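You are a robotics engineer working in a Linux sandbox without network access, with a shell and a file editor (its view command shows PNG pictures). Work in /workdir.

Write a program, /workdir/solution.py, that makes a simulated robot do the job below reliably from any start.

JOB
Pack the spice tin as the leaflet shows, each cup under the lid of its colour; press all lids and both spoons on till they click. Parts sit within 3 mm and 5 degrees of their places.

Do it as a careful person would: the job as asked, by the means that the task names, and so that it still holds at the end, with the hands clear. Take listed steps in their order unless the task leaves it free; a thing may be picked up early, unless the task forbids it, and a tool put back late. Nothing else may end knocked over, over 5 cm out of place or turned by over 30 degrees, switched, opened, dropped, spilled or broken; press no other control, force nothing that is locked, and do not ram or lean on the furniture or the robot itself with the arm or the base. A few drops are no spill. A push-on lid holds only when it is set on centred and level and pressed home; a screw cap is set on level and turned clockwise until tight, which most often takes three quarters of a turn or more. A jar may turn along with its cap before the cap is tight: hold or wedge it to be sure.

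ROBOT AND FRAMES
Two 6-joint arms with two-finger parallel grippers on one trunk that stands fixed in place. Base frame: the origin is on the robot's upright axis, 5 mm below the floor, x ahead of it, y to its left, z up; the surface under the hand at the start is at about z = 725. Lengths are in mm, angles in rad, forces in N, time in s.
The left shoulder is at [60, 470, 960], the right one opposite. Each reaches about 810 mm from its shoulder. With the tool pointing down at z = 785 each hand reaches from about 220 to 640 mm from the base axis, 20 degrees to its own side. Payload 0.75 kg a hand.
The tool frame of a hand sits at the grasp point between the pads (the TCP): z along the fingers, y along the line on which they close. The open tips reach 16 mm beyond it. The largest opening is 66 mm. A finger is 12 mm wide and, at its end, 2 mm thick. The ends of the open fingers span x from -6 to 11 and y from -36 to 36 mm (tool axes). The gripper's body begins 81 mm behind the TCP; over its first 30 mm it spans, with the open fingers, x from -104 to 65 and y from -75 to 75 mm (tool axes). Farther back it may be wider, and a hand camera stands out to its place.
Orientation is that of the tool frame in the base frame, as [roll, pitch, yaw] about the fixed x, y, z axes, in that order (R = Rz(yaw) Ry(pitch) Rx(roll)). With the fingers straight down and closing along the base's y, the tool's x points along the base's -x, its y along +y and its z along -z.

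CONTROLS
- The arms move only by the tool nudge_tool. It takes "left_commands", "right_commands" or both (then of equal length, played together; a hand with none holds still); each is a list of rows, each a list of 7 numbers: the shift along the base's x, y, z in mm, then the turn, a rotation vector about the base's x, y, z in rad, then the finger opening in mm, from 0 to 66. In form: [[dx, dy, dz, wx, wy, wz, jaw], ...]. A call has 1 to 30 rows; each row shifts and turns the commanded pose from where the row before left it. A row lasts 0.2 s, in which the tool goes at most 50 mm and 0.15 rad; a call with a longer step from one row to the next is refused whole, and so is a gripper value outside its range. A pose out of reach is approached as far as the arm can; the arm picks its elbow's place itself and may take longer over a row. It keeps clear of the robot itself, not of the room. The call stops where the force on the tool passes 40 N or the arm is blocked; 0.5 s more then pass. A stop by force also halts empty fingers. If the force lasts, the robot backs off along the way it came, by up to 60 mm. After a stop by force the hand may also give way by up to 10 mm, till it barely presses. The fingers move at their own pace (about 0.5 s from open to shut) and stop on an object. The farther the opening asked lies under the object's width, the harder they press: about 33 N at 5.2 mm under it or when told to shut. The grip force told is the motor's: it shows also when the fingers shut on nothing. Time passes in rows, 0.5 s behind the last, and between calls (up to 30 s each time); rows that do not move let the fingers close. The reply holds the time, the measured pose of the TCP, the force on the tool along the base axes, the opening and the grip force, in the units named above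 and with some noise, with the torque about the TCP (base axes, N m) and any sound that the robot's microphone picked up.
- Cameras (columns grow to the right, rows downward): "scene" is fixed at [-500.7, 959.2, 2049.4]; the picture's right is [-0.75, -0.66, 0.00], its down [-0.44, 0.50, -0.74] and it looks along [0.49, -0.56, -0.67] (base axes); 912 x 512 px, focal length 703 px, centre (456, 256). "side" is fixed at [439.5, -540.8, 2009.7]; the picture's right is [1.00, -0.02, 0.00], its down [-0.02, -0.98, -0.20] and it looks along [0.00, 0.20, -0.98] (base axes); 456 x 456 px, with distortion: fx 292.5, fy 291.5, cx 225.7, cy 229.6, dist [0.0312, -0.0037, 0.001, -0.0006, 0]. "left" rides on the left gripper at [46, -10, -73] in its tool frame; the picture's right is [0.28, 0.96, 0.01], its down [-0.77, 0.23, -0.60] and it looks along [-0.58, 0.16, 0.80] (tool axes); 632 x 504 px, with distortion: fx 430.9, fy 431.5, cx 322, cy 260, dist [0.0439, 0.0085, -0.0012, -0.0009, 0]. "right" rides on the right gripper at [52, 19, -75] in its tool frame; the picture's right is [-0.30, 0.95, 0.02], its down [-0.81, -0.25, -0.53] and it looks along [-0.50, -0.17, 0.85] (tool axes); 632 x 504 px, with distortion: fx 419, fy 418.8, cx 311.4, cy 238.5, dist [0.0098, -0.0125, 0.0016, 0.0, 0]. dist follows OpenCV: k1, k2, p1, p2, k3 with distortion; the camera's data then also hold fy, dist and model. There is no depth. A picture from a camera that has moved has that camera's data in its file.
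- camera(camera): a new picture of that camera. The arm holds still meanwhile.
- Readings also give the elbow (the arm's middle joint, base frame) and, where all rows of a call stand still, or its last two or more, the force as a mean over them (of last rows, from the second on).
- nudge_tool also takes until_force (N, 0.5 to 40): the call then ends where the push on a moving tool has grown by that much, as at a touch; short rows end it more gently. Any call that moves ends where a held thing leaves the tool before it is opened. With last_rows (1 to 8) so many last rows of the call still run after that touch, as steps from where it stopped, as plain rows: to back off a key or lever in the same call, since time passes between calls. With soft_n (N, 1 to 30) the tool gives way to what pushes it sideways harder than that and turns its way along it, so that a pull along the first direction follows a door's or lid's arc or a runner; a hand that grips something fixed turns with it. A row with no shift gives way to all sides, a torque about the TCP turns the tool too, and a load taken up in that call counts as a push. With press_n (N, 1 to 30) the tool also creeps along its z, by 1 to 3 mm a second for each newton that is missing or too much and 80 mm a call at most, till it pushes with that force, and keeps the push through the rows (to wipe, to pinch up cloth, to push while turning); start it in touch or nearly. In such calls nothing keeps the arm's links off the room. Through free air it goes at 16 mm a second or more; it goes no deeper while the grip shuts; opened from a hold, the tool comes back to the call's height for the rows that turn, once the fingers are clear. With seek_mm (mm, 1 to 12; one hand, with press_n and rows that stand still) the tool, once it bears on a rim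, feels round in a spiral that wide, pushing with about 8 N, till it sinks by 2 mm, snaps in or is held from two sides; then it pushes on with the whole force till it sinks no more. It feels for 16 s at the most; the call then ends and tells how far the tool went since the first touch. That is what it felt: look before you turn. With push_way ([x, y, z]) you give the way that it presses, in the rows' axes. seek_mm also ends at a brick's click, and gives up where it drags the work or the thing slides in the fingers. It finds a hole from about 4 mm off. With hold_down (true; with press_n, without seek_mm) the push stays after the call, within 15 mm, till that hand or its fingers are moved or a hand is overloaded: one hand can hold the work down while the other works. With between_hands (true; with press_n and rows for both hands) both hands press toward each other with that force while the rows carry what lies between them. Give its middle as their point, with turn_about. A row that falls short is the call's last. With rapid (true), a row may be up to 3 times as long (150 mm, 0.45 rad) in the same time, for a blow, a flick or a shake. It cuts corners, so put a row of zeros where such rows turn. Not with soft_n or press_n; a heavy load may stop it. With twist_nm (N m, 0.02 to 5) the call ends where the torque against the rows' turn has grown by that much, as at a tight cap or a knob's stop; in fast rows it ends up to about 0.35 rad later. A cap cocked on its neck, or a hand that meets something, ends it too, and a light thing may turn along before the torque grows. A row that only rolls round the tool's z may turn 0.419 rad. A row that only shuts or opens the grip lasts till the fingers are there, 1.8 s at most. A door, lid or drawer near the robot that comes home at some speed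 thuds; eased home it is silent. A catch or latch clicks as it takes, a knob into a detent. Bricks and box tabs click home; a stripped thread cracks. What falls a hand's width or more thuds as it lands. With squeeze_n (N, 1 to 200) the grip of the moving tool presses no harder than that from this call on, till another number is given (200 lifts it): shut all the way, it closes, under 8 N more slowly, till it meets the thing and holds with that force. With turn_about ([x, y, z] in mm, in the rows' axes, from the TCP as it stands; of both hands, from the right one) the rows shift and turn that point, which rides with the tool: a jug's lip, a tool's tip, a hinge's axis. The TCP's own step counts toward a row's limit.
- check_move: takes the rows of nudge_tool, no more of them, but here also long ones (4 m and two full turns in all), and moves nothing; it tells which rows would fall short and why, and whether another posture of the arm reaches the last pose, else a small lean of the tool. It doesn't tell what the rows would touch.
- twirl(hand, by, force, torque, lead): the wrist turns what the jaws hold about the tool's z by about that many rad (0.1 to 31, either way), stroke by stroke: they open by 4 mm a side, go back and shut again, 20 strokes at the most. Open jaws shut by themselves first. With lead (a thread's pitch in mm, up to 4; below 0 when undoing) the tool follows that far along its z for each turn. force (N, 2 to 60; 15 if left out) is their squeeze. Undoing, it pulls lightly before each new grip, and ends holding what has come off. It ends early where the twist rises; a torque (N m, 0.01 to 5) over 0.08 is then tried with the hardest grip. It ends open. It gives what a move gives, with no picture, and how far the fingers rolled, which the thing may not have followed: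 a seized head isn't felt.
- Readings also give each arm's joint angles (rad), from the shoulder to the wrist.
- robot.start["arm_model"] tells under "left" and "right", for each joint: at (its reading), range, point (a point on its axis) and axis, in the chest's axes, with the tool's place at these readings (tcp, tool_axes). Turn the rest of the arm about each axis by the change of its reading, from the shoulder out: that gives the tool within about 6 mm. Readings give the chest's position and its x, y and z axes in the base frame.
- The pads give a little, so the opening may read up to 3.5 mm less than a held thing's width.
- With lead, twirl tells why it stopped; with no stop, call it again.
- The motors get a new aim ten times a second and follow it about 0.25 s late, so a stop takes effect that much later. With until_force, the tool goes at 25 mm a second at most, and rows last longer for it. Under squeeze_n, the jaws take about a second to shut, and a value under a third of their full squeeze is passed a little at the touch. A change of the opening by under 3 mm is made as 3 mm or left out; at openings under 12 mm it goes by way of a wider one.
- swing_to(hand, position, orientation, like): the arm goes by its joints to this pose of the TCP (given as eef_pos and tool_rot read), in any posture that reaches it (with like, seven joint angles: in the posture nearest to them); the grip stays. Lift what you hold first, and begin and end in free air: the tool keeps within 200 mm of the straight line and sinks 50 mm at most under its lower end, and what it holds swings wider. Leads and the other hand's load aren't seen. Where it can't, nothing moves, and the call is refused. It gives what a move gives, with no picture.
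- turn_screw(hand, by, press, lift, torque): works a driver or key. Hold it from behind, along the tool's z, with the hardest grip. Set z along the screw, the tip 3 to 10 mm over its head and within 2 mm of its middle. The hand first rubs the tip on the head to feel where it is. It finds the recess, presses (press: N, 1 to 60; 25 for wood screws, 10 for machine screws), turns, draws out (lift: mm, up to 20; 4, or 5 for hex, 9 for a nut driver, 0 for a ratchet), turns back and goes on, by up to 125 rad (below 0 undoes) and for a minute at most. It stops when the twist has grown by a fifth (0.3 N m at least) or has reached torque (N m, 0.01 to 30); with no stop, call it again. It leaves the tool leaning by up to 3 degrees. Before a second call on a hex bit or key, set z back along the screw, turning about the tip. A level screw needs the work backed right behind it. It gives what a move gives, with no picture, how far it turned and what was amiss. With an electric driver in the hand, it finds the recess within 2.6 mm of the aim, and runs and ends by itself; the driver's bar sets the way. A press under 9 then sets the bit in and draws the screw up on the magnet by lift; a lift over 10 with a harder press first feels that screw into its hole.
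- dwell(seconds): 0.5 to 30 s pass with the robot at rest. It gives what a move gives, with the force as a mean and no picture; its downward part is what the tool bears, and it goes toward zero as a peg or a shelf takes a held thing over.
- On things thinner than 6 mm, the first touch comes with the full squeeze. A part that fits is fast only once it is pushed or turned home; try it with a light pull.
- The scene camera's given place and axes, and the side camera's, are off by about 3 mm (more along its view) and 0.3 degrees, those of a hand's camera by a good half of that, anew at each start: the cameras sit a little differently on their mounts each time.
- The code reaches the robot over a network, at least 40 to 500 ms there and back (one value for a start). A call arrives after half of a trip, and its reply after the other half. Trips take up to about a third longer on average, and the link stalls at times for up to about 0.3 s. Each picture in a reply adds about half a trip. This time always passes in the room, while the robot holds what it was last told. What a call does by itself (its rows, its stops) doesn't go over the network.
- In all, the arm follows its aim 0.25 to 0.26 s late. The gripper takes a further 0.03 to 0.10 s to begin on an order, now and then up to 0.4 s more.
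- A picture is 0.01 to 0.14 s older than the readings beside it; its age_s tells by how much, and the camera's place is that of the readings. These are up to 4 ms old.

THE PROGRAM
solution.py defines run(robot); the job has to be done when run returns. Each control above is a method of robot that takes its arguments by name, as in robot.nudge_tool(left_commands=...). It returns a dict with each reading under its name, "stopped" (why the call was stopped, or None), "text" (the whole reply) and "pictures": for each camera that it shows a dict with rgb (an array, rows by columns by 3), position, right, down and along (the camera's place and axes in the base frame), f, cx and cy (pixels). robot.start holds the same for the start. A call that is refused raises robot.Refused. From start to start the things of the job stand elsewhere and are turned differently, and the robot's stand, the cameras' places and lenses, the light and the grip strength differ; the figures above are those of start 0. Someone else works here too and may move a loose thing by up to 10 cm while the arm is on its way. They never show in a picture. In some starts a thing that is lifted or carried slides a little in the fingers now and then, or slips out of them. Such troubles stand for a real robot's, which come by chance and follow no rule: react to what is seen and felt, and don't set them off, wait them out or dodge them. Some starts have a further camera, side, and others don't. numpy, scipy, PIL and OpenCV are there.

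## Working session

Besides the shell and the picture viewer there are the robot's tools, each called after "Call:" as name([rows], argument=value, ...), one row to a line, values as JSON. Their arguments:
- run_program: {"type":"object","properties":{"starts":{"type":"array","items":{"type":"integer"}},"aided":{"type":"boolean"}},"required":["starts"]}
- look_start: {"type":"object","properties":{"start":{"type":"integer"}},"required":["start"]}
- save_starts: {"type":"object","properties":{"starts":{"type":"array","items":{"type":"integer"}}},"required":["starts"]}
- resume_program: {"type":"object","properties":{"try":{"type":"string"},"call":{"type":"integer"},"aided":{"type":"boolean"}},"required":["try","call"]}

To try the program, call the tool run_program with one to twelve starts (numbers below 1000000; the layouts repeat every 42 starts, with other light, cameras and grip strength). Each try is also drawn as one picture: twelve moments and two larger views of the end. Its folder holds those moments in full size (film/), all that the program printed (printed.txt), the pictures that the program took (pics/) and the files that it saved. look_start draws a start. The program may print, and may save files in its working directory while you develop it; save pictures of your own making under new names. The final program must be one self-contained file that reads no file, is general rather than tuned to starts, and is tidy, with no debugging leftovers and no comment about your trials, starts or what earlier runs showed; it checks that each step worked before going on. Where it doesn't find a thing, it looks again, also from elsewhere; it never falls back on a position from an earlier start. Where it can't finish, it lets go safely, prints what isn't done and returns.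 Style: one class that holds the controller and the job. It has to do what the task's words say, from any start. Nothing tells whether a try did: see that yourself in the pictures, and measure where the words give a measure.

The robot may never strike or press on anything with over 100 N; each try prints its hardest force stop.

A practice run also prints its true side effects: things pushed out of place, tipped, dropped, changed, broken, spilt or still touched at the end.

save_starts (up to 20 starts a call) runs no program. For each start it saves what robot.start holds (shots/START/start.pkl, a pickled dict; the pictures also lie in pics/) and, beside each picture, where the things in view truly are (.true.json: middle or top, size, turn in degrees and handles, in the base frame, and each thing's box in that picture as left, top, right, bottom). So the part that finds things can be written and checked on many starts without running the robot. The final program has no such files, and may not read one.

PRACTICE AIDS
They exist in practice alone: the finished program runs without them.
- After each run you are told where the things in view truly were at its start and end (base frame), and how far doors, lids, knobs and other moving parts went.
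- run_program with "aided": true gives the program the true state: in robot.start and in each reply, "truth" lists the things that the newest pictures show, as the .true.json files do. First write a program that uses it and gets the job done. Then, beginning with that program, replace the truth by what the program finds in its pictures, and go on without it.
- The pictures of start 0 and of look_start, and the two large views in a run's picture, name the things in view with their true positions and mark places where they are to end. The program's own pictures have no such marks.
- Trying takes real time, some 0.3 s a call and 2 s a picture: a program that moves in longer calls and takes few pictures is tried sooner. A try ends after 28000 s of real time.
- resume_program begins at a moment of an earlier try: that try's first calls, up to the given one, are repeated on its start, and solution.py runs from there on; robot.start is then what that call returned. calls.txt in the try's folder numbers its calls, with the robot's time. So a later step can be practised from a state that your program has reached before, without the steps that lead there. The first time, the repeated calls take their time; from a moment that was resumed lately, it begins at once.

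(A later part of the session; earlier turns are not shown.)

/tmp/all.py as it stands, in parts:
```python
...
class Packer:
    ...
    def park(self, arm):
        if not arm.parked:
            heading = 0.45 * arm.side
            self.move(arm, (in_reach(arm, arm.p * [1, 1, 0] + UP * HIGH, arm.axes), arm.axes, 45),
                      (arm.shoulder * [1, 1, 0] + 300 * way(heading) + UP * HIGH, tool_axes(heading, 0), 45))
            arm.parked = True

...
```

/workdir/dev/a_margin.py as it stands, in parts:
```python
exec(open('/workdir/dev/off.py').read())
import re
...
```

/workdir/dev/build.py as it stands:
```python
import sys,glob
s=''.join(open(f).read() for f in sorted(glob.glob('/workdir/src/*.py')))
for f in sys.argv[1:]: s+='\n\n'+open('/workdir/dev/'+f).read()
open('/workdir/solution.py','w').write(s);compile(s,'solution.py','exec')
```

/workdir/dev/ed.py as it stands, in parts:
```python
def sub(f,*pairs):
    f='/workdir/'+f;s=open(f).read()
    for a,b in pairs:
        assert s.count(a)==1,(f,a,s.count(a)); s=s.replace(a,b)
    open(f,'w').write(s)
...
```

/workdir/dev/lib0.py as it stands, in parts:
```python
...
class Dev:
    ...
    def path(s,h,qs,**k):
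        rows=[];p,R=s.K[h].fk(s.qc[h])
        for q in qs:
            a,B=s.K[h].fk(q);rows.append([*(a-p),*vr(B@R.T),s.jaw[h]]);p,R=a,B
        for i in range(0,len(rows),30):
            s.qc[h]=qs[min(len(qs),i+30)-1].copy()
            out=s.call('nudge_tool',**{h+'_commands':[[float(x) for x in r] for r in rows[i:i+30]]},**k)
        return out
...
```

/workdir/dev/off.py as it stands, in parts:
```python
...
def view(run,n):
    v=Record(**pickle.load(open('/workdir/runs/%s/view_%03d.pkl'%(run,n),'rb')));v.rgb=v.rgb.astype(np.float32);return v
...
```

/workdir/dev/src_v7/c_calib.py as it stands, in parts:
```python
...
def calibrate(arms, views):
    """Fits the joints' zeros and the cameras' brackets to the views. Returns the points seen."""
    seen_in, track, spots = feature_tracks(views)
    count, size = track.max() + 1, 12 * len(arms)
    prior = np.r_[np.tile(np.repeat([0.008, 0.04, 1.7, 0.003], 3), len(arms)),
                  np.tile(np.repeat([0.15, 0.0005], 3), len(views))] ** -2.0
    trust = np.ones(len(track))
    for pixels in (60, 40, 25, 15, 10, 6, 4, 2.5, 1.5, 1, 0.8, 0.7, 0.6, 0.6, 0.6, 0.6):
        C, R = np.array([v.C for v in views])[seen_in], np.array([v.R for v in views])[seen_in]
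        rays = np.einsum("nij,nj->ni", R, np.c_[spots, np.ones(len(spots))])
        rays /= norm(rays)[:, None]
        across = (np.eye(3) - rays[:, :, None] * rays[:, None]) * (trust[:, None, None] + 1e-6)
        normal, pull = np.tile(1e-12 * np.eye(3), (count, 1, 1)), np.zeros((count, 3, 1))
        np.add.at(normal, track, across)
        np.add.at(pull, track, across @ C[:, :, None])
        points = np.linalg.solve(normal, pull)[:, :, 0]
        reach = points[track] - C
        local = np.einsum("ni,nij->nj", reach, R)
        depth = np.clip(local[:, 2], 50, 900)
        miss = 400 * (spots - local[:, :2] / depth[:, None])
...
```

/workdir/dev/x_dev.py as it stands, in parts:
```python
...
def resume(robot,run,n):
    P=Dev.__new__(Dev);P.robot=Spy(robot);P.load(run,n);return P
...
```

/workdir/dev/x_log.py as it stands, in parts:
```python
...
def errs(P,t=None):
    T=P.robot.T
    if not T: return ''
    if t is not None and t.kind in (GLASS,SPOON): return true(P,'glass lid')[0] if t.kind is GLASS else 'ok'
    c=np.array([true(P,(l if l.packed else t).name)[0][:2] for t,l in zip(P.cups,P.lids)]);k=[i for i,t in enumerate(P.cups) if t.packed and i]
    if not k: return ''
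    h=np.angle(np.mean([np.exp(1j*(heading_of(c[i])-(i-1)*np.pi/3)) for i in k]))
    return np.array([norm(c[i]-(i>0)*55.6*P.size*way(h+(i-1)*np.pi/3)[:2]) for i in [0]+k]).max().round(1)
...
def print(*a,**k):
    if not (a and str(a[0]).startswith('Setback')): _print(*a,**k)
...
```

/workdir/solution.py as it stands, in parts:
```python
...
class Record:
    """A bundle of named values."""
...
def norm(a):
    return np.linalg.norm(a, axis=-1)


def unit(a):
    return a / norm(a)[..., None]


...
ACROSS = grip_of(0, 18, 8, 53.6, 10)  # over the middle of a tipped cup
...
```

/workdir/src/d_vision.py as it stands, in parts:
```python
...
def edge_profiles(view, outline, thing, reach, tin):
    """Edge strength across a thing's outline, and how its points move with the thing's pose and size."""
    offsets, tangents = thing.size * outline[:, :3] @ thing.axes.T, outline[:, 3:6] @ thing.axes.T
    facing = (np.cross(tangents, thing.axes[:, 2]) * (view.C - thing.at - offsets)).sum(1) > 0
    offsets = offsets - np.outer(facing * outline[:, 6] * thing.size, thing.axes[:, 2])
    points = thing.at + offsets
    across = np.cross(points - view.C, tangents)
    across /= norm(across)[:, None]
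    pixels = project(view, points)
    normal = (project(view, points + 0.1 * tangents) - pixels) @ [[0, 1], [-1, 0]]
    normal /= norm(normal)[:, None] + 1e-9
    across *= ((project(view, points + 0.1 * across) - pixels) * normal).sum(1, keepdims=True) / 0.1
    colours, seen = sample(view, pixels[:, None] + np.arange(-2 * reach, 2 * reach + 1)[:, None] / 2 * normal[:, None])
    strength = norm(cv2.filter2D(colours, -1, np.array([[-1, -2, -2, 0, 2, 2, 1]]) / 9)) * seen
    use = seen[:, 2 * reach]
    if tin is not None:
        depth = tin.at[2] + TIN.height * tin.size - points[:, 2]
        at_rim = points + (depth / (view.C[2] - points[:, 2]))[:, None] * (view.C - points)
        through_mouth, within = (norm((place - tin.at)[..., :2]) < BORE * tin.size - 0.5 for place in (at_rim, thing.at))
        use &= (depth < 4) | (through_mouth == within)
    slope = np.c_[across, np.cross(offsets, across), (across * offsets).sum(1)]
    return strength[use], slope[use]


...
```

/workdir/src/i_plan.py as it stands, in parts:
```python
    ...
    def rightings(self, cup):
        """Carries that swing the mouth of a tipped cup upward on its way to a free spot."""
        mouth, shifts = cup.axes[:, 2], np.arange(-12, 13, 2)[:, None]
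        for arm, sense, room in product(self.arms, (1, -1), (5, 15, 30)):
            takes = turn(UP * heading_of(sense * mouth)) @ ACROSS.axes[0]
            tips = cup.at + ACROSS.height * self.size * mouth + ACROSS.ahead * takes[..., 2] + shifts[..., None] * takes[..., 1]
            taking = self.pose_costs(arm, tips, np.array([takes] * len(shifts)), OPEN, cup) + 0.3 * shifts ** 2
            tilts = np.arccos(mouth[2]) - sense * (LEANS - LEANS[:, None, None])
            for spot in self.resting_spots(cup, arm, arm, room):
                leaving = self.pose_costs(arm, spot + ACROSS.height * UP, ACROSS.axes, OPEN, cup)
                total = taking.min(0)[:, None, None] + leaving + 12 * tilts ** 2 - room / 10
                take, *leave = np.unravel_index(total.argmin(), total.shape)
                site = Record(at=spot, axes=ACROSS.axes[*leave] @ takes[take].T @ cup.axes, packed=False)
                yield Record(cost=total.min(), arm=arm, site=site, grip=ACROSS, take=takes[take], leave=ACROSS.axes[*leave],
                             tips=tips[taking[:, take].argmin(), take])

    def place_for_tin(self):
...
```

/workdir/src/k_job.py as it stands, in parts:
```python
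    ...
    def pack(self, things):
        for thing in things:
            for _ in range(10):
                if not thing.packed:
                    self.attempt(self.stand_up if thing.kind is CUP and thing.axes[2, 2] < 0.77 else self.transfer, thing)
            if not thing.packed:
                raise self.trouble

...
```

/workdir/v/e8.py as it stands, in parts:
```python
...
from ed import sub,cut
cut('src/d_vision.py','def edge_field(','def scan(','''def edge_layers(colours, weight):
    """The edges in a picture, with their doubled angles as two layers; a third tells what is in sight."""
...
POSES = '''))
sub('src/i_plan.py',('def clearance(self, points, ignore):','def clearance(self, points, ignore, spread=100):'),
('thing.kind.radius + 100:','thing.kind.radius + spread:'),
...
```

```bash
cd /workdir && cat dev/x_job.py dev/x_t.py; wc -l runs/058_start197/calls.txt; sed -n 207,211p runs/058_start197/calls.txt | cut -c1-100
```

```text
def report(P):
    T=P.robot.T;c=np.array([true(P,t.name)[0][:2] for t in P.cups]);k=[i for i,t in enumerate(P.cups) if t.packed and i]
    if not k: return
    h=np.angle(np.mean([np.exp(1j*(heading_of(c[i])-(i-1)*np.pi/3)) for i in k]))
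    print('   true err',np.array([norm(c[i]-(i>0)*55.6*P.size*way(h+(i-1)*np.pi/3)[:2]) for i in [0]+k]),'believed',np.array([norm((P.cups[i].at-P.slot(i))[:2]) for i in [0]+k]),'tin',T['round spice tin']['centre'][:2])
def one(P,t):
    while not t.packed:
        carry=P.plan(t,P.goals(t));a=carry.arm;print(t.name,round(carry.cost,1),a.hand,carry.take[:,2],carry.leave[:,2],'' if carry.site.packed else carry.site.at)
        P.grasp(a,t,carry.take);P.put(carry);report(P);P.save(t.name)
def run(robot):
    P=Dev(Spy(robot));P.survey();P.draw_tin_near();P.pack([P.cups[0],P.lids[0]]);lid=P.lids[0];rng=np.random.default_rng(1);w=13*P.size;print()
    log=[]
    for k in range(28):
        v='abcd'[k%4];arm=P.nearest_arm(lid.at);P.review([0.]);e=(P.slot(0)-lid.at)*[1,1,0]
        W=P.grip_costs(arm,lid,lid);ok=np.argwhere(W.costs<W.costs.min()+1.5);axes=W.axes[tuple(ok[rng.integers(len(ok))])];c=axes[:,1];B=np.c_[c,np.cross(UP,c),UP]
        off=(1 if e@c>0 else -1)*rng.uniform(1,3);tips=P.grip_point(LID.grips[0],lid,axes)+UP*2
        P.inspect(arm,lid,tips,axes);tips=P.grip_point(LID.grips[0],lid,axes)+UP*2;a0=lid.at
        if not P.attempt(P.reach_for,arm,lid,axes,tips+off*c,w+14): continue
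        def see():
            t=lid.but();view=P.look(arm);s=_fit([view],t,[2,2,1,.03,.03,0,0])[0]
            return np.r_[(t.at-a0)@B,1e3*t.axes[:,2]@B[:,:2],s]
        mid=lambda:(arm.p+arm.axes@TIP-a0)@c
        m=mid();s0=see();P.set_jaws(arm,dict(a=w-9,b=w-3,c=w-.3,d=w-9)[v]);s1=see();ww=arm.width;m1=mid()
        if v=='d':
            p=arm.p
            for _ in range(4):
                if arm.p[2]<p[2]+.5: P.move(arm,(p+UP*1.8,axes,2))
            s1=see();m1=mid()
        P.set_jaws(arm,w+14);s2=see();P.rise(arm,40);log.append((v,np.arccos(-axes[2,2]),m,m1,ww,s0,s1,s2))
    pickle.dump(log,open('log.pkl','wb'))
403 runs/058_start197/calls.txt
207 463.6 s camera
208 467.6 s nudge_tool
209 467.8 s camera
210 475.3 s nudge_tool
211 480.0 s nudge_tool
```

```bash
cd /workdir && cat > dev/x_res.py <<'EOF'
def run(robot):
    P=resume(robot,'058_start197',209)
    try: P.pack(P.cups)
    except Trouble as t: print('X',t)
    print([c.packed for c in P.cups],errs(P))
    for a in P.arms: P.park(a)
EOF
python dev/build.py x_dev.py x_log.py x_res.py && echo ok
```

```text
ok
```

Call:
resume_program(try="058_start197", call=209, aided=true)

```text
start 197: the program ran to its end; ended at 941 s after 266 calls; force stops 0; side effects: none; picture: runs/062_start197/film.png
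truly, at the start (base frame, mm): round spice tin middle [457.0, 65.0, 743.0], turned -93.0 degrees; salt cup middle [487.0, -129.0, 736.0], turned -172.0 degrees; turmeric cup middle [544.0, -184.0, 736.0], turned 54.0 degrees; mustard cup middle [459.0, -280.0, 736.0], turned -48.0 degrees; chilli cup middle [374.0, -228.0, 736.0], turned 52.0 degrees; cardamom cup middle [389.0, -144.0, 736.0], turned -45.0 degrees; masala cup middle [463.0, -211.0, 736.0], turned 58.0 degrees; cumin cup middle [533.0, -259.0, 736.0], turned -67.0 degrees; white cup lid middle [448.0, 427.0, 728.0], turned 166.0 degrees; yellow cup lid middle [411.0, 559.0, 728.0], turned -6.0 degrees; black cup lid middle [402.0, 493.0, 728.0], turned 163.0 degrees; red cup lid middle [515.0, 440.0, 728.0], turned 160.0 degrees; green cup lid middle [462.0, 504.0, 728.0], turned -45.0 degrees; orange cup lid middle [482.0, 573.0, 728.0], turned 157.0 degrees; brown cup lid middle [531.0, 518.0, 728.0], turned 19.0 degrees; glass tin lid middle [517.0, 295.0, 736.0], turned 170.0 degrees
truly, at the end (base frame, mm): round spice tin middle [420.0, 83.0, 743.0], turned -93.0 degrees; salt cup middle [420.0, 84.0, 736.0], turned -171.0 degrees; turmeric cup middle [421.0, 136.0, 736.0], turned 99.0 degrees; mustard cup middle [374.0, 110.0, 736.0], turned 139.0 degrees; chilli cup middle [373.0, 54.0, 736.0], turned 81.0 degrees; cardamom cup middle [420.0, 28.0, 736.0], turned 31.0 degrees; masala cup middle [467.0, 56.0, 736.0], turned 134.0 degrees; cumin cup middle [468.0, 109.0, 736.0], turned -82.0 degrees; white cup lid middle [448.0, 427.0, 728.0], turned 166.0 degrees; yellow cup lid middle [411.0, 559.0, 728.0], turned -6.0 degrees; black cup lid middle [402.0, 493.0, 728.0], turned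 163.0 degrees; red cup lid middle [515.0, 440.0, 728.0], turned 160.0 degrees; green cup lid middle [462.0, 504.0, 728.0], turned -45.0 degrees; orange cup lid middle [482.0, 573.0, 728.0], turned 157.0 degrees; brown cup lid middle [531.0, 518.0, 728.0], turned 19.0 degrees; glass tin lid middle [517.0, 295.0, 736.0], turned 170.0 degrees
  seek 213 217 black cup [ 25.6 -53.5  23.8] tilt 0.98
T 217 r4/6 black cup was moved
  seek 240 244 black cup [ 7.6  8.3 -8.7] tilt 0.00
[True, True, True, True, True, True, True] 2.0
```

```bash
cd /workdir && cat > v/e9.py <<'EOF'
import sys; sys.path.insert(0,'/workdir/dev')
from ed import sub,cut
sub('src/i_plan.py',('''                take, *leave = np.unravel_index(total.argmin(), total.shape)
                site = Record(at=spot, axes=ACROSS.axes[*leave] @ takes[take].T @ cup.axes, packed=False)
                yield Record(cost=total.min(), arm=arm, site=site, grip=ACROSS, take=takes[take], leave=ACROSS.axes[*leave],
                             tips=tips[taking[:, take].argmin(), take])
''','''                take, heading, lean = np.unravel_index(total.argmin(), total.shape)
                site = Record(at=spot, axes=ACROSS.axes[heading, lean] @ takes[take].T @ cup.axes, packed=False)
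                yield Record(cost=total.min(), arm=arm, site=site, take=takes[take], leave=ACROSS.axes[heading, lean],
                             tips=tips[taking[:, take].argmin(), take])
'''))
sub('src/d_vision.py',('''    across = np.cross(points - view.C, tangents)
    across /= norm(across)[:, None]
''','''    across = unit(np.cross(points - view.C, tangents))
'''))
sub('src/c_calib.py',('''        rays = np.einsum("nij,nj->ni", R, np.c_[spots, np.ones(len(spots))])
        rays /= norm(rays)[:, None]
''','''        rays = unit(np.einsum("nij,nj->ni", R, np.c_[spots, np.ones(len(spots))]))
'''))
EOF
python v/e9.py; python dev/build.py; awk 'length>130{print FILENAME": "FNR": "length}' src/*.py; python -m pyflakes solution.py 2>&1 | head; wc -l solution.py; python dev/build.py x_dev.py x_log.py && echo ok; python dev/a_margin.py '058'
```

```text
python3.13: No module named pyflakes
1692 solution.py
ok
7 best/yellow/anycup/glass/5deg/n
[1.45 1.85 2.06 1.67 0.8  2.86]
[1.81 2.73 2.74 2.22 0.9  6.  ]
[0.   0.   0.   0.   0.   0.14]
after straighten 20 [0.4 0.5 0.7 0.9 1.1]
```

Call:
run_program(starts=[199,201,202,203,204,205,206,207,208,209,210,211], aided=true)

```text
start 199: the program ran to its end; ended at 1430 s after 896 calls; force stops 0; side effects: none; picture: runs/063_start199/film.png
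truly, at the start (base frame, mm): round spice tin middle [422.0, -123.0, 748.0], turned 83.0 degrees; salt cup middle [441.0, -377.0, 741.0], turned 13.0 degrees; turmeric cup middle [380.0, -335.0, 741.0], turned -160.0 degrees; mustard cup middle [521.0, -445.0, 741.0], turned 100.0 degrees; chilli cup middle [446.0, -462.0, 741.0], turned -123.0 degrees; cardamom cup middle [545.0, -352.0, 741.0], turned 143.0 degrees; masala cup middle [350.0, -401.0, 741.0], turned 17.0 degrees; cumin cup middle [447.0, -306.0, 741.0], turned -34.0 degrees; white cup lid middle [573.0, 260.0, 732.0], turned 109.0 degrees; yellow cup lid middle [504.0, 390.0, 732.0], turned -35.0 degrees; black cup lid middle [452.0, 351.0, 732.0], turned 111.0 degrees; red cup lid middle [531.0, 331.0, 732.0], turned 132.0 degrees; green cup lid middle [578.0, 390.0, 732.0], turned 140.0 degrees; orange cup lid middle [596.0, 325.0, 732.0], turned 9.0 degrees; brown cup lid middle [504.0, 261.0, 732.0], turned 164.0 degrees; glass tin lid middle [528.0, 102.0, 740.0], turned 159.0 degrees
truly, at the end (base frame, mm): round spice tin middle [416.0, -99.0, 748.0], turned 83.0 degrees; salt cup middle [416.0, -100.0, 741.0], turned 43.0 degrees; turmeric cup middle [361.0, -113.0, 741.0], turned -177.0 degrees; mustard cup middle [402.0, -154.0, 741.0], turned -171.0 degrees; chilli cup middle [457.0, -140.0, 741.0], turned -168.0 degrees; cardamom cup middle [472.0, -84.0, 741.0], turned 143.0 degrees; masala cup middle [432.0, -43.0, 741.0], turned 75.0 degrees; cumin cup middle [376.0, -58.0, 741.0], turned 71.0 degrees; white cup lid middle [416.0, -100.0, 764.0], turned 34.0 degrees; yellow cup lid middle [361.0, -113.0, 764.0], turned -140.0 degrees; black cup lid middle [402.0, -154.0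, 764.0], turned 125.0 degrees; red cup lid middle [457.0, -140.0, 764.0], turned 26.0 degrees; green cup lid middle [472.0, -84.0, 764.0], turned 50.0 degrees; orange cup lid middle [432.0, -43.0, 764.0], turned -24.0 degrees; brown cup lid middle [376.0, -58.0, 764.0], turned 88.0 degrees; glass tin lid middle [416.0, -99.0, 786.0], turned -165.0 degrees
66 survey size 1.047 [ 421.8 -123.5  718.4] [501, 695]
or2.4 gr1.5 bl1.4 br1.2 re1.2 673-768 tidy 1.5 1.0
spoons [ 0.2 -0.1 -0.1] -0.2 [-0.6 -0.2  0.4] 1.6 cups 1.8 glass 0.4
END 896 1429.6

start 201: the program ran to its end; ended at 1349 s after 703 calls; force stops 0; side effects: none; picture: runs/063_start201/film.png
truly, at the start (base frame, mm): round spice tin middle [387.0, 12.0, 756.0], turned -163.0 degrees; salt cup middle [323.0, -296.0, 749.0], turned 16.0 degrees; turmeric cup middle [424.0, -296.0, 749.0], turned 179.0 degrees; mustard cup middle [498.0, -248.0, 749.0], turned -17.0 degrees; chilli cup middle [328.0, -180.0, 749.0], turned -21.0 degrees; cardamom cup middle [404.0, -125.0, 749.0], turned -26.0 degrees; masala cup middle [484.0, -158.0, 749.0], turned -49.0 degrees; cumin cup middle [417.0, -213.0, 749.0], turned 72.0 degrees; white cup lid middle [321.0, 349.0, 741.0], turned 27.0 degrees; yellow cup lid middle [411.0, 374.0, 741.0], turned -127.0 degrees; black cup lid middle [276.0, 425.0, 741.0], turned 138.0 degrees; red cup lid middle [413.0, 437.0, 741.0], turned -74.0 degrees; green cup lid middle [382.0, 496.0, 741.0], turned -65.0 degrees; orange cup lid middle [352.0, 428.0, 741.0], turned 108.0 degrees; brown cup lid middle [315.0, 476.0, 741.0], turned -149.0 degrees; glass tin lid middle [397.0, 233.0, 749.0], turned 139.0 degrees
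truly, at the end (base frame, mm): round spice tin middle [341.0, -6.0, 756.0], turned -162.0 degrees; salt cup middle [340.0, -6.0, 749.0], turned 46.0 degrees; turmeric cup middle [288.0, 6.0, 749.0], turned 134.0 degrees; mustard cup middle [303.0, -45.0, 749.0], turned -2.0 degrees; chilli cup middle [356.0, -58.0, 749.0], turned 39.0 degrees; cardamom cup middle [394.0, -19.0, 749.0], turned -71.0 degrees; masala cup middle [378.0, 34.0, 749.0], turned -18.0 degrees; cumin cup middle [325.0, 46.0, 749.0], turned 147.0 degrees; white cup lid middle [340.0, -6.0, 771.0], turned -4.0 degrees; yellow cup lid middle [288.0, 6.0, 771.0], turned -171.0 degrees; black cup lid middle [303.0, -45.0, 771.0], turned 3.0 degrees; red cup lid middle [356.0, -58.0, 771.0], turned -179.0 degrees; green cup lid middle [394.0, -19.0, 771.0], turned -79.0 degrees; orange cup lid middle [378.0, 34.0, 771.0], turned 64.0 degrees; brown cup lid middle [325.0, 46.0, 771.0], turned 151.0 degrees; glass tin lid middle [341.0, -6.0, 792.0], turned 166.0 degrees
66 survey size 0.978 [392.4   8.6 728.2] [582, 568]
br1.8 ye1.6 bl1.7 530-585 tidy 1.1 0.8
spoons [-0.2  0.1  0.3] 0.7 [-0.5  0.1  0.1] -1.5 cups 1.0 glass -0.6
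END 703 1349.2

start 202: the program ran to its end; ended at 1299 s after 707 calls; force stops 0; side effects: none; picture: runs/063_start202/film.png
truly, at the start (base frame, mm): round spice tin middle [376.0, 40.0, 755.0], turned 5.0 degrees; salt cup middle [393.0, -190.0, 749.0], turned 93.0 degrees; turmeric cup middle [459.0, -118.0, 749.0], turned -140.0 degrees; mustard cup middle [329.0, -221.0, 749.0], turned 127.0 degrees; chilli cup middle [380.0, -123.0, 749.0], turned -141.0 degrees; cardamom cup middle [413.0, -255.0, 749.0], turned 53.0 degrees; masala cup middle [478.0, -234.0, 749.0], turned -57.0 degrees; cumin cup middle [310.0, -143.0, 749.0], turned -104.0 degrees; white cup lid middle [323.0, 433.0, 740.0], turned 18.0 degrees; yellow cup lid middle [407.0, 557.0, 740.0], turned -37.0 degrees; black cup lid middle [437.0, 492.0, 740.0], turned -102.0 degrees; red cup lid middle [323.0, 556.0, 740.0], turned 51.0 degrees; green cup lid middle [390.0, 451.0, 740.0], turned -135.0 degrees; orange cup lid middle [279.0, 507.0, 740.0], turned -98.0 degrees; brown cup lid middle [356.0, 503.0, 740.0], turned -29.0 degrees; glass tin lid middle [383.0, 296.0, 748.0], turned -177.0 degrees
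truly, at the end (base frame, mm): round spice tin middle [339.0, 20.0, 755.0], turned 8.0 degrees; salt cup middle [339.0, 21.0, 748.0], turned 106.0 degrees; turmeric cup middle [285.0, 19.0, 748.0], turned 175.0 degrees; mustard cup middle [312.0, -29.0, 748.0], turned 141.0 degrees; chilli cup middle [367.0, -27.0, 748.0], turned -68.0 degrees; cardamom cup middle [395.0, 20.0, 748.0], turned 8.0 degrees; masala cup middle [366.0, 68.0, 748.0], turned -12.0 degrees; cumin cup middle [311.0, 67.0, 748.0], turned -74.0 degrees; white cup lid middle [339.0, 21.0, 771.0], turned -26.0 degrees; yellow cup lid middle [285.0, 19.0, 771.0], turned -106.0 degrees; black cup lid middle [312.0, -29.0, 771.0], turned -162.0 degrees; red cup lid middle [367.0, -27.0, 771.0], turned -101.0 degrees; green cup lid middle [395.0, 20.0, 771.0], turned 165.0 degrees; orange cup lid middle [366.0, 68.0, 771.0], turned -172.0 degrees; brown cup lid middle [311.0, 67.0, 771.0], turned -83.0 degrees; glass tin lid middle [339.0, 20.0, 792.0], turned -179.0 degrees
66 survey size 0.999 [374.2  40.2 723.8] [599, 532]
T 355 l1/0 white lid caught on an edge
br1.2 581-600 tidy 1.6 0.9
spoons [-0.2  0.3  0.5] 0.2 [ 0.1  0.  -0. ] 0.2 cups 1.6 glass -0.0
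END 707 1299.2

start 203: the program ran to its end; ended at 1488 s after 935 calls; force stops 0; side effects: none; picture: runs/063_start203/film.png
truly, at the start (base frame, mm): round spice tin middle [346.0, -61.0, 754.0], turned 167.0 degrees; salt cup middle [428.0, -335.0, 748.0], turned 54.0 degrees; turmeric cup middle [303.0, -365.0, 748.0], turned 18.0 degrees; mustard cup middle [374.0, -386.0, 748.0], turned 109.0 degrees; chilli cup middle [429.0, -222.0, 748.0], turned 92.0 degrees; cardamom cup middle [366.0, -318.0, 748.0], turned 86.0 degrees; masala cup middle [360.0, -224.0, 748.0], turned 10.0 degrees; cumin cup middle [293.0, -292.0, 748.0], turned 163.0 degrees; white cup lid middle [315.0, 426.0, 739.0], turned -94.0 degrees; yellow cup lid middle [417.0, 298.0, 739.0], turned 69.0 degrees; black cup lid middle [387.0, 419.0, 739.0], turned 107.0 degrees; red cup lid middle [299.0, 361.0, 739.0], turned 74.0 degrees; green cup lid middle [429.0, 362.0, 739.0], turned 80.0 degrees; orange cup lid middle [359.0, 348.0, 739.0], turned -54.0 degrees; brown cup lid middle [339.0, 288.0, 739.0], turned 155.0 degrees; glass tin lid middle [388.0, 162.0, 747.0], turned -13.0 degrees
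truly, at the end (base frame, mm): round spice tin middle [349.0, -62.0, 754.0], turned 168.0 degrees; salt cup middle [349.0, -62.0, 748.0], turned 100.0 degrees; turmeric cup middle [297.0, -75.0, 748.0], turned 6.0 degrees; mustard cup middle [334.0, -113.0, 748.0], turned 166.0 degrees; chilli cup middle [385.0, -100.0, 748.0], turned -167.0 degrees; cardamom cup middle [401.0, -48.0, 748.0], turned 72.0 degrees; masala cup middle [363.0, -10.0, 748.0], turned 41.0 degrees; cumin cup middle [311.0, -25.0, 748.0], turned -87.0 degrees; white cup lid middle [349.0, -62.0, 769.0], turned -64.0 degrees; yellow cup lid middle [297.0, -75.0, 769.0], turned 40.0 degrees; black cup lid middle [334.0, -113.0, 769.0], turned 123.0 degrees; red cup lid middle [385.0, -100.0, 769.0], turned 133.0 degrees; green cup lid middle [401.0, -48.0, 769.0], turned 98.0 degrees; orange cup lid middle [363.0, -10.0, 769.0], turned -100.0 degrees; brown cup lid middle [311.0, -25.0, 769.0], turned 131.0 degrees; glass tin lid middle [349.0, -62.0, 790.0], turned 15.0 degrees
66 survey size 0.972 [345.5 -58.8 726.2] [500, 600]
T 395 l3/42 black lid caught on an edge
T 443 l4/48 red lid caught on an edge
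T 447 l4/48 red lid cannot be set down as it is held
T 451 l4/48 red lid cannot be set down as it is held
  seek 465 470 red lid [-1.2 -0.2  1. ] tilt 0.00
T 546 l2/36 green lid caught on an edge
gr2.6 bl2.0 or1.9 or2.3 or1.3 or1.7 br1.3 639-763 tidy 1.6 1.0
T 845 l2/12 second spoon caught on an edge
spoons [-0.2  0.1  0.2] -1.2 [-0.3  0.1  0.1] 0.3 cups 1.9 glass 1.8
END 935 1487.5

start 204: the program ran to its end; ended at 1439 s after 855 calls; force stops 0; side effects: none; picture: runs/063_start204/film.png
truly, at the start (base frame, mm): round spice tin middle [436.0, -239.0, 747.0], turned -98.0 degrees; salt cup middle [350.0, -383.0, 740.0], turned 158.0 degrees; turmeric cup middle [318.0, -577.0, 740.0], turned 144.0 degrees; mustard cup middle [272.0, -420.0, 740.0], turned 5.0 degrees; chilli cup middle [336.0, -476.0, 740.0], turned 15.0 degrees; cardamom cup middle [426.0, -534.0, 740.0], turned 51.0 degrees; masala cup middle [424.0, -461.0, 740.0], turned -26.0 degrees; cumin cup middle [265.0, -497.0, 740.0], turned 131.0 degrees; white cup lid middle [482.0, 145.0, 732.0], turned -46.0 degrees; yellow cup lid middle [450.0, 198.0, 732.0], turned 119.0 degrees; black cup lid middle [596.0, 162.0, 732.0], turned -96.0 degrees; red cup lid middle [513.0, 265.0, 732.0], turned -14.0 degrees; green cup lid middle [548.0, 111.0, 732.0], turned 80.0 degrees; orange cup lid middle [574.0, 238.0, 732.0], turned -31.0 degrees; brown cup lid middle [529.0, 186.0, 732.0], turned -3.0 degrees; glass tin lid middle [484.0, -9.0, 740.0], turned -143.0 degrees
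truly, at the end (base frame, mm): round spice tin middle [436.0, -239.0, 747.0], turned -98.0 degrees; salt cup middle [436.0, -239.0, 740.0], turned 173.0 degrees; turmeric cup middle [388.0, -211.0, 740.0], turned 128.0 degrees; mustard cup middle [388.0, -266.0, 740.0], turned 34.0 degrees; chilli cup middle [435.0, -294.0, 740.0], turned 91.0 degrees; cardamom cup middle [484.0, -266.0, 740.0], turned 36.0 degrees; masala cup middle [484.0, -210.0, 740.0], turned 3.0 degrees; cumin cup middle [437.0, -183.0, 740.0], turned -139.0 degrees; white cup lid middle [436.0, -239.0, 763.0], turned -121.0 degrees; yellow cup lid middle [388.0, -211.0, 763.0], turned 120.0 degrees; black cup lid middle [388.0, -266.0, 763.0], turned -159.0 degrees; red cup lid middle [435.0, -294.0, 763.0], turned -45.0 degrees; green cup lid middle [484.0, -266.0, 763.0], turned 17.0 degrees; orange cup lid middle [484.0, -210.0, 763.0], turned -90.0 degrees; brown cup lid middle [437.0, -183.0, 763.0], turned -48.0 degrees; glass tin lid middle [436.0, -239.0, 784.0], turned 151.0 degrees
66 survey size 1.007 [ 439.2 -234.7  720. ] [446, 800]
or1.8 ye1.7 re1.3 681-730 tidy 1.3 0.9
T 819 r4/48 first spoon caught on an edge
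spoons [-0.2 -0.2  0.7] 0.9 [0.8 0.4 0.8] 1.8 cups 1.3 glass 1.4
END 855 1439.3

start 205: the program ran to its end; ended at 1332 s after 769 calls; force stops 0; side effects: none; picture: runs/063_start205/film.png
truly, at the start (base frame, mm): round spice tin middle [431.0, 35.0, 752.0], turned -170.0 degrees; salt cup middle [472.0, -316.0, 745.0], turned 95.0 degrees; turmeric cup middle [475.0, -222.0, 745.0], turned 59.0 degrees; mustard cup middle [462.0, -122.0, 745.0], turned -37.0 degrees; chilli cup middle [533.0, -134.0, 745.0], turned 62.0 degrees; cardamom cup middle [370.0, -161.0, 745.0], turned 161.0 degrees; masala cup middle [391.0, -276.0, 745.0], turned -68.0 degrees; cumin cup middle [558.0, -264.0, 745.0], turned -111.0 degrees; white cup lid middle [453.0, 468.0, 737.0], turned 159.0 degrees; yellow cup lid middle [495.0, 387.0, 737.0], turned 84.0 degrees; black cup lid middle [414.0, 535.0, 737.0], turned -161.0 degrees; red cup lid middle [413.0, 401.0, 737.0], turned -143.0 degrees; green cup lid middle [536.0, 443.0, 737.0], turned -3.0 degrees; orange cup lid middle [392.0, 472.0, 737.0], turned -38.0 degrees; brown cup lid middle [487.0, 520.0, 737.0], turned -39.0 degrees; glass tin lid middle [457.0, 252.0, 745.0], turned 50.0 degrees
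truly, at the end (base frame, mm): round spice tin middle [400.0, 11.0, 752.0], turned -170.0 degrees; salt cup middle [400.0, 12.0, 745.0], turned -175.0 degrees; turmeric cup middle [372.0, -36.0, 745.0], turned 88.0 degrees; mustard cup middle [426.0, -37.0, 745.0], turned 39.0 degrees; chilli cup middle [454.0, 9.0, 745.0], turned 47.0 degrees; cardamom cup middle [428.0, 57.0, 745.0], turned -138.0 degrees; masala cup middle [373.0, 59.0, 745.0], turned -54.0 degrees; cumin cup middle [345.0, 13.0, 745.0], turned -142.0 degrees; white cup lid middle [400.0, 12.0, 767.0], turned 101.0 degrees; yellow cup lid middle [372.0, -36.0, 767.0], turned 39.0 degrees; black cup lid middle [426.0, -37.0, 767.0], turned -177.0 degrees; red cup lid middle [454.0, 9.0, 767.0], turned 127.0 degrees; green cup lid middle [428.0, 57.0, 767.0], turned -49.0 degrees; orange cup lid middle [373.0, 59.0, 767.0], turned -84.0 degrees; brown cup lid middle [345.0, 13.0, 767.0], turned -102.0 degrees; glass tin lid middle [400.0, 11.0, 788.0], turned 57.0 degrees
66 survey size 0.989 [432.7  37.5 723.2] [629, 571]
T 354 l1/12 white lid caught on an edge
T 464 l2/30 red lid caught on an edge
T 484 l2/30 red lid could not be lined up
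T 601 l1/0 brown lid caught on an edge
wh1.3 re1.0 621-656 tidy 1.2 0.9
spoons [ 0.1 -0.1  0.1] 0.5 [-0.  -0.2  0.3] -0.4 cups 1.1 glass -1.4
END 769 1331.9

start 206: the program ran to its end; ended at 1273 s after 785 calls; force stops 0; side effects: none; picture: runs/063_start206/film.png
truly, at the start (base frame, mm): round spice tin middle [466.0, 6.0, 754.0], turned -90.0 degrees; salt cup middle [390.0, -320.0, 747.0], turned 112.0 degrees; turmeric cup middle [466.0, -317.0, 747.0], turned 15.0 degrees; mustard cup middle [551.0, -319.0, 747.0], turned 57.0 degrees; chilli cup middle [552.0, -217.0, 747.0], turned 25.0 degrees; cardamom cup middle [486.0, -178.0, 747.0], turned 11.0 degrees; masala cup middle [412.0, -212.0, 747.0], turned 160.0 degrees; cumin cup middle [491.0, -260.0, 747.0], turned 63.0 degrees; white cup lid middle [557.0, 462.0, 739.0], turned 88.0 degrees; yellow cup lid middle [512.0, 420.0, 739.0], turned 163.0 degrees; black cup lid middle [458.0, 360.0, 739.0], turned 127.0 degrees; red cup lid middle [587.0, 336.0, 739.0], turned -52.0 degrees; green cup lid middle [449.0, 429.0, 739.0], turned 64.0 degrees; orange cup lid middle [499.0, 481.0, 739.0], turned -170.0 degrees; brown cup lid middle [585.0, 398.0, 739.0], turned 91.0 degrees; glass tin lid middle [517.0, 234.0, 747.0], turned -72.0 degrees
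truly, at the end (base frame, mm): round spice tin middle [407.0, -27.0, 754.0], turned -91.0 degrees; salt cup middle [406.0, -25.0, 747.0], turned 140.0 degrees; turmeric cup middle [369.0, -62.0, 747.0], turned 49.0 degrees; mustard cup middle [419.0, -76.0, 747.0], turned 148.0 degrees; chilli cup middle [456.0, -40.0, 747.0], turned -7.0 degrees; cardamom cup middle [444.0, 11.0, 747.0], turned 26.0 degrees; masala cup middle [393.0, 24.0, 747.0], turned -140.0 degrees; cumin cup middle [356.0, -11.0, 747.0], turned 25.0 degrees; white cup lid middle [406.0, -25.0, 768.0], turned 28.0 degrees; yellow cup lid middle [369.0, -62.0, 768.0], turned 103.0 degrees; black cup lid middle [419.0, -76.0, 768.0], turned 140.0 degrees; red cup lid middle [456.0, -40.0, 768.0], turned -83.0 degrees; green cup lid middle [444.0, 11.0, 768.0], turned -9.0 degrees; orange cup lid middle [393.0, 24.0, 768.0], turned 131.0 degrees; brown cup lid middle [356.0, -11.0, 768.0], turned 31.0 degrees; glass tin lid middle [407.0, -27.0, 788.0], turned -137.0 degrees
66 survey size 0.942 [464.9   8.1 724.6] [626, 614]
  ! 90 {'stopped': 'stopped in row 7 (right hand): the held thing left the tool; the commanded pose is
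T 90 r0/12 right arm was stopped: stopped in row 7 (right
  seek 96 100 white cup [-1.8 -0.6  4.7] tilt 0.00
T 476 l2/24 green lid caught on an edge
T 528 l1/6 orange lid caught on an edge
gr3.2 re1.9 bl1.2 583-643 tidy 0.9 1.0
T 741 l3/18 first spoon caught on an edge
spoons [-0.3 -0.4  1.5] -0.6 [-0.4 -0.8  0.9] 0.5 cups 2.2 glass -0.9
END 785 1273.0

start 207: the program ran to its end; ended at 1266 s after 777 calls; force stops 0; side effects: none; picture: runs/063_start207/film.png
truly, at the start (base frame, mm): round spice tin middle [395.0, -25.0, 742.0], turned 93.0 degrees; salt cup middle [531.0, -306.0, 735.0], turned -12.0 degrees; turmeric cup middle [516.0, -227.0, 735.0], turned 98.0 degrees; mustard cup middle [466.0, -344.0, 735.0], turned 101.0 degrees; chilli cup middle [366.0, -219.0, 735.0], turned 83.0 degrees; cardamom cup middle [444.0, -191.0, 735.0], turned -112.0 degrees; masala cup middle [428.0, -266.0, 735.0], turned -73.0 degrees; cumin cup middle [369.0, -303.0, 735.0], turned -74.0 degrees; white cup lid middle [447.0, 489.0, 726.0], turned -100.0 degrees; yellow cup lid middle [363.0, 345.0, 726.0], turned -134.0 degrees; black cup lid middle [458.0, 357.0, 726.0], turned -111.0 degrees; red cup lid middle [471.0, 421.0, 726.0], turned -80.0 degrees; green cup lid middle [331.0, 422.0, 726.0], turned -157.0 degrees; orange cup lid middle [377.0, 479.0, 726.0], turned -77.0 degrees; brown cup lid middle [405.0, 419.0, 726.0], turned 157.0 degrees; glass tin lid middle [428.0, 190.0, 735.0], turned 90.0 degrees
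truly, at the end (base frame, mm): round spice tin middle [368.0, -23.0, 742.0], turned 91.0 degrees; salt cup middle [368.0, -23.0, 735.0], turned 34.0 degrees; turmeric cup middle [317.0, -50.0, 735.0], turned 97.0 degrees; mustard cup middle [366.0, -82.0, 735.0], turned -176.0 degrees; chilli cup middle [417.0, -54.0, 735.0], turned 22.0 degrees; cardamom cup middle [421.0, 3.0, 735.0], turned -97.0 degrees; masala cup middle [371.0, 35.0, 735.0], turned -28.0 degrees; cumin cup middle [320.0, 9.0, 735.0], turned 46.0 degrees; white cup lid middle [368.0, -23.0, 759.0], turned -161.0 degrees; yellow cup lid middle [317.0, -50.0, 759.0], turned 135.0 degrees; black cup lid middle [366.0, -82.0, 759.0], turned -97.0 degrees; red cup lid middle [417.0, -54.0, 759.0], turned 169.0 degrees; green cup lid middle [421.0, 3.0, 759.0], turned -114.0 degrees; orange cup lid middle [371.0, 35.0, 759.0], turned -136.0 degrees; brown cup lid middle [320.0, 9.0, 759.0], turned 109.0 degrees; glass tin lid middle [368.0, -23.0, 781.0], turned 26.0 degrees
66 survey size 1.054 [400.8 -24.  714.5] [561, 600]
T 521 l1/0 orange lid caught on an edge
T 532 l1/0 orange lid caught on an edge
bl1.5 wh1.4 588-628 tidy 1.5 0.8
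spoons [-0.2  0.1 -0.2] 0.3 [-0.2 -0.   0.2] 0.4 cups 1.3 glass -0.8
END 777 1266.3

start 208: the program ran to its end; ended at 1450 s after 836 calls; force stops 0; side effects: none; picture: runs/063_start208/film.png
truly, at the start (base frame, mm): round spice tin middle [470.0, -130.0, 748.0], turned -113.0 degrees; salt cup middle [351.0, -287.0, 741.0], turned 174.0 degrees; turmeric cup middle [426.0, -264.0, 741.0], turned 81.0 degrees; mustard cup middle [463.0, -331.0, 741.0], turned 11.0 degrees; chilli cup middle [389.0, -351.0, 741.0], turned -155.0 degrees; cardamom cup middle [330.0, -381.0, 741.0], turned 169.0 degrees; masala cup middle [390.0, -419.0, 741.0], turned -150.0 degrees; cumin cup middle [455.0, -402.0, 741.0], turned -68.0 degrees; white cup lid middle [500.0, 298.0, 733.0], turned 9.0 degrees; yellow cup lid middle [641.0, 269.0, 733.0], turned 4.0 degrees; black cup lid middle [562.0, 285.0, 733.0], turned 85.0 degrees; red cup lid middle [581.0, 225.0, 733.0], turned -176.0 degrees; green cup lid middle [498.0, 227.0, 733.0], turned 162.0 degrees; orange cup lid middle [607.0, 340.0, 733.0], turned -118.0 degrees; brown cup lid middle [542.0, 345.0, 733.0], turned 41.0 degrees; glass tin lid middle [532.0, 66.0, 741.0], turned 23.0 degrees
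truly, at the end (base frame, mm): round spice tin middle [374.0, -105.0, 748.0], turned -115.0 degrees; salt cup middle [375.0, -104.0, 741.0], turned -172.0 degrees; turmeric cup middle [325.0, -132.0, 741.0], turned 80.0 degrees; mustard cup middle [373.0, -160.0, 741.0], turned 86.0 degrees; chilli cup middle [421.0, -134.0, 741.0], turned 161.0 degrees; cardamom cup middle [424.0, -78.0, 741.0], turned -169.0 degrees; masala cup middle [376.0, -49.0, 741.0], turned -75.0 degrees; cumin cup middle [327.0, -76.0, 741.0], turned -115.0 degrees; white cup lid middle [375.0, -104.0, 764.0], turned -80.0 degrees; yellow cup lid middle [325.0, -132.0, 764.0], turned -57.0 degrees; black cup lid middle [373.0, -160.0, 764.0], turned 0.0 degrees; red cup lid middle [421.0, -134.0, 764.0], turned 110.0 degrees; green cup lid middle [424.0, -78.0, 764.0], turned 81.0 degrees; orange cup lid middle [376.0, -49.0, 764.0], turned -163.0 degrees; brown cup lid middle [327.0, -76.0, 764.0], turned -11.0 degrees; glass tin lid middle [374.0, -105.0, 785.0], turned 27.0 degrees
66 survey size 1.012 [ 467.6 -128.1  720.9] [532, 723]
T 421 r1/12 black lid caught on an edge
T 527 l3/48 green lid caught on an edge
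T 624 l2/30 brown lid caught on an edge
wh1.8 ye1.6 re1.7 659-714 tidy 2.7 0.9
spoons [-0.3  0.1  0.2] 0.3 [-0.2 -0.1  0.4] 0.1 cups 1.4 glass -0.6
END 836 1449.5

start 209: the program ran to its end; ended at 1939 s after 1050 calls; force stops 0; side effects: none; picture: runs/063_start209/film.png
truly, at the start (base frame, mm): round spice tin middle [495.0, -101.0, 747.0], turned -109.0 degrees; salt cup middle [498.0, -437.0, 740.0], turned -69.0 degrees; turmeric cup middle [577.0, -433.0, 740.0], turned -124.0 degrees; mustard cup middle [587.0, -293.0, 740.0], turned -118.0 degrees; chilli cup middle [612.0, -372.0, 740.0], turned -2.0 degrees; cardamom cup middle [508.0, -295.0, 740.0], turned -70.0 degrees; masala cup middle [459.0, -345.0, 740.0], turned 108.0 degrees; cumin cup middle [520.0, -377.0, 740.0], turned -143.0 degrees; white cup lid middle [352.0, 231.0, 732.0], turned -73.0 degrees; yellow cup lid middle [401.0, 374.0, 732.0], turned 13.0 degrees; black cup lid middle [431.0, 263.0, 732.0], turned 22.0 degrees; red cup lid middle [444.0, 331.0, 732.0], turned 165.0 degrees; green cup lid middle [302.0, 302.0, 732.0], turned -179.0 degrees; orange cup lid middle [322.0, 370.0, 732.0], turned -39.0 degrees; brown cup lid middle [375.0, 313.0, 732.0], turned 125.0 degrees; glass tin lid middle [427.0, 121.0, 740.0], turned -24.0 degrees
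truly, at the end (base frame, mm): round spice tin middle [395.0, -92.0, 747.0], turned -112.0 degrees; salt cup middle [394.0, -91.0, 740.0], turned -37.0 degrees; turmeric cup middle [364.0, -136.0, 740.0], turned -67.0 degrees; mustard cup middle [419.0, -139.0, 740.0], turned -16.0 degrees; chilli cup middle [449.0, -95.0, 740.0], turned -20.0 degrees; cardamom cup middle [424.0, -47.0, 740.0], turned -25.0 degrees; masala cup middle [371.0, -43.0, 740.0], turned -148.0 degrees; cumin cup middle [341.0, -88.0, 740.0], turned -166.0 degrees; white cup lid middle [394.0, -91.0, 762.0], turned -105.0 degrees; yellow cup lid middle [364.0, -136.0, 762.0], turned -34.0 degrees; black cup lid middle [419.0, -139.0, 762.0], turned -44.0 degrees; red cup lid middle [449.0, -95.0, 762.0], turned 80.0 degrees; green cup lid middle [424.0, -47.0, 762.0], turned -154.0 degrees; orange cup lid middle [371.0, -43.0, 762.0], turned -158.0 degrees; brown cup lid middle [341.0, -88.0, 762.0], turned 90.0 degrees; glass tin lid middle [395.0, -92.0, 782.0], turned -124.0 degrees
66 survey size 0.973 [ 504.  -101.7  719.3] [576, 723]
  ! 275 {'stopped': 'stopped in row 9 (right hand): the held thing left the tool; the commanded pose is
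T 275 r0/12 right arm was stopped: stopped in row 9 (right
  seek 281 285 brown cup [149.6  85.6   2.4] tilt 0.00
  seek 288 292 brown cup [-151.2  -88.1   -1.8] tilt 0.00
T 292 r7/36 brown cup was moved
T 601 r1/18 green lid caught on an edge
wh1.7 ye1.6 bl1.3 or1.2 gr1.2 bl1.1 765-874 tidy 1.6 0.8
T 884 l3/54 fingers did not get down to the glass lid
884-889 tidy 1.6 0.9
T 1017 r3/18 first spoon caught on an edge
spoons [-0.1  0.2 -0. ] 0.1 [-0.2  0.1  0.2] 0.8 cups 1.5 glass 0.1
END 1050 1939.2

start 210: the program ran to its end; ended at 1576 s after 907 calls; force stops 0; side effects: none; picture: runs/063_start210/film.png
truly, at the start (base frame, mm): round spice tin middle [425.0, -130.0, 754.0], turned 1.0 degrees; salt cup middle [438.0, -470.0, 747.0], turned -66.0 degrees; turmeric cup middle [562.0, -338.0, 747.0], turned -172.0 degrees; mustard cup middle [493.0, -369.0, 747.0], turned -179.0 degrees; chilli cup middle [495.0, -303.0, 747.0], turned 42.0 degrees; cardamom cup middle [529.0, -441.0, 747.0], turned 22.0 degrees; masala cup middle [423.0, -315.0, 747.0], turned -122.0 degrees; cumin cup middle [397.0, -383.0, 747.0], turned 148.0 degrees; white cup lid middle [498.0, 296.0, 739.0], turned 113.0 degrees; yellow cup lid middle [579.0, 277.0, 739.0], turned -145.0 degrees; black cup lid middle [527.0, 230.0, 739.0], turned -134.0 degrees; red cup lid middle [433.0, 237.0, 739.0], turned 148.0 degrees; green cup lid middle [554.0, 338.0, 739.0], turned -153.0 degrees; orange cup lid middle [441.0, 376.0, 739.0], turned -38.0 degrees; brown cup lid middle [437.0, 307.0, 739.0], turned 89.0 degrees; glass tin lid middle [479.0, 95.0, 747.0], turned -168.0 degrees
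truly, at the end (base frame, mm): round spice tin middle [403.0, -101.0, 754.0], turned 3.0 degrees; salt cup middle [403.0, -101.0, 747.0], turned -21.0 degrees; turmeric cup middle [365.0, -140.0, 747.0], turned -140.0 degrees; mustard cup middle [419.0, -153.0, 747.0], turned -86.0 degrees; chilli cup middle [456.0, -114.0, 747.0], turned 14.0 degrees; cardamom cup middle [440.0, -60.0, 747.0], turned 69.0 degrees; masala cup middle [387.0, -47.0, 747.0], turned -43.0 degrees; cumin cup middle [349.0, -88.0, 747.0], turned 120.0 degrees; white cup lid middle [403.0, -101.0, 769.0], turned 27.0 degrees; yellow cup lid middle [365.0, -140.0, 769.0], turned 172.0 degrees; black cup lid middle [419.0, -153.0, 769.0], turned 152.0 degrees; red cup lid middle [456.0, -114.0, 769.0], turned 120.0 degrees; green cup lid middle [440.0, -60.0, 769.0], turned 167.0 degrees; orange cup lid middle [387.0, -47.0, 769.0], turned -139.0 degrees; brown cup lid middle [349.0, -88.0, 769.0], turned 46.0 degrees; glass tin lid middle [403.0, -101.0, 791.0], turned -135.0 degrees
66 survey size 1.001 [ 431.2 -128.1  725.9] [504, 704]
T 595 l3/48 orange lid caught on an edge
T 617 l3/48 orange lid caught on an edge
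or4.2 wh2.5 br2.2 gr1.1 719-783 tidy 1.3 0.7
spoons [-0.1  0.3 -0.8] 1.2 [ 0.3  0.9 -0.7] 0.1 cups 1.5 glass -0.7
END 907 1576.0

start 211: the program ran to its end; ended at 1546 s after 812 calls; force stops 0; side effects: none; picture: runs/063_start211/film.png
truly, at the start (base frame, mm): round spice tin middle [470.0, -58.0, 754.0], turned -87.0 degrees; salt cup middle [451.0, -285.0, 747.0], turned 92.0 degrees; turmeric cup middle [530.0, -243.0, 747.0], turned -131.0 degrees; mustard cup middle [464.0, -206.0, 747.0], turned -97.0 degrees; chilli cup middle [529.0, -325.0, 747.0], turned 127.0 degrees; cardamom cup middle [466.0, -371.0, 747.0], turned 169.0 degrees; masala cup middle [387.0, -245.0, 747.0], turned 156.0 degrees; cumin cup middle [400.0, -342.0, 747.0], turned -5.0 degrees; white cup lid middle [282.0, 370.0, 738.0], turned 47.0 degrees; yellow cup lid middle [427.0, 406.0, 738.0], turned -77.0 degrees; black cup lid middle [362.0, 395.0, 738.0], turned 52.0 degrees; red cup lid middle [385.0, 457.0, 738.0], turned 32.0 degrees; green cup lid middle [344.0, 303.0, 738.0], turned -49.0 degrees; orange cup lid middle [431.0, 335.0, 738.0], turned -148.0 degrees; brown cup lid middle [319.0, 452.0, 738.0], turned 51.0 degrees; glass tin lid middle [417.0, 171.0, 747.0], turned 90.0 degrees
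truly, at the end (base frame, mm): round spice tin middle [378.0, -39.0, 754.0], turned -88.0 degrees; salt cup middle [378.0, -38.0, 747.0], turned 120.0 degrees; turmeric cup middle [391.0, -97.0, 747.0], turned -58.0 degrees; mustard cup middle [433.0, -57.0, 747.0], turned -129.0 degrees; chilli cup middle [421.0, 2.0, 747.0], turned 170.0 degrees; cardamom cup middle [365.0, 18.0, 747.0], turned -100.0 degrees; masala cup middle [322.0, -22.0, 747.0], turned 111.0 degrees; cumin cup middle [335.0, -79.0, 747.0], turned 25.0 degrees; white cup lid middle [378.0, -38.0, 770.0], turned 92.0 degrees; yellow cup lid middle [391.0, -97.0, 770.0], turned -63.0 degrees; black cup lid middle [433.0, -57.0, 770.0], turned -71.0 degrees; red cup lid middle [421.0, 2.0, 770.0], turned 47.0 degrees; green cup lid middle [365.0, 18.0, 770.0], turned -78.0 degrees; orange cup lid middle [322.0, -22.0, 770.0], turned 167.0 degrees; brown cup lid middle [335.0, -79.0, 770.0], turned -83.0 degrees; glass tin lid middle [378.0, -39.0, 793.0], turned 102.0 degrees
66 survey size 1.052 [470.9 -59.2 727.3] [581, 669]
T 114 r0/0 white cup caught on its neighbours
T 246 r1/24 green cup caught on its neighbours
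T 264 r1/24 green cup caught on its neighbours
T 275 r1/24 green cup caught on its neighbours
  seek 288 292 green cup [-1.  -0.4 -0.4] tilt 0.00
or1.3 615-635 tidy 1.4 0.9
T 752 l3/6 first spoon lies off its place
T 752 l3/6 first spoon did not click
T 781 r3/12 first spoon caught on an edge
spoons [-0.2  0.1  0.5] -0.1 [-0.1 -0.   0.3] 0.6 cups 1.2 glass -0.5
END 812 1545.6
```

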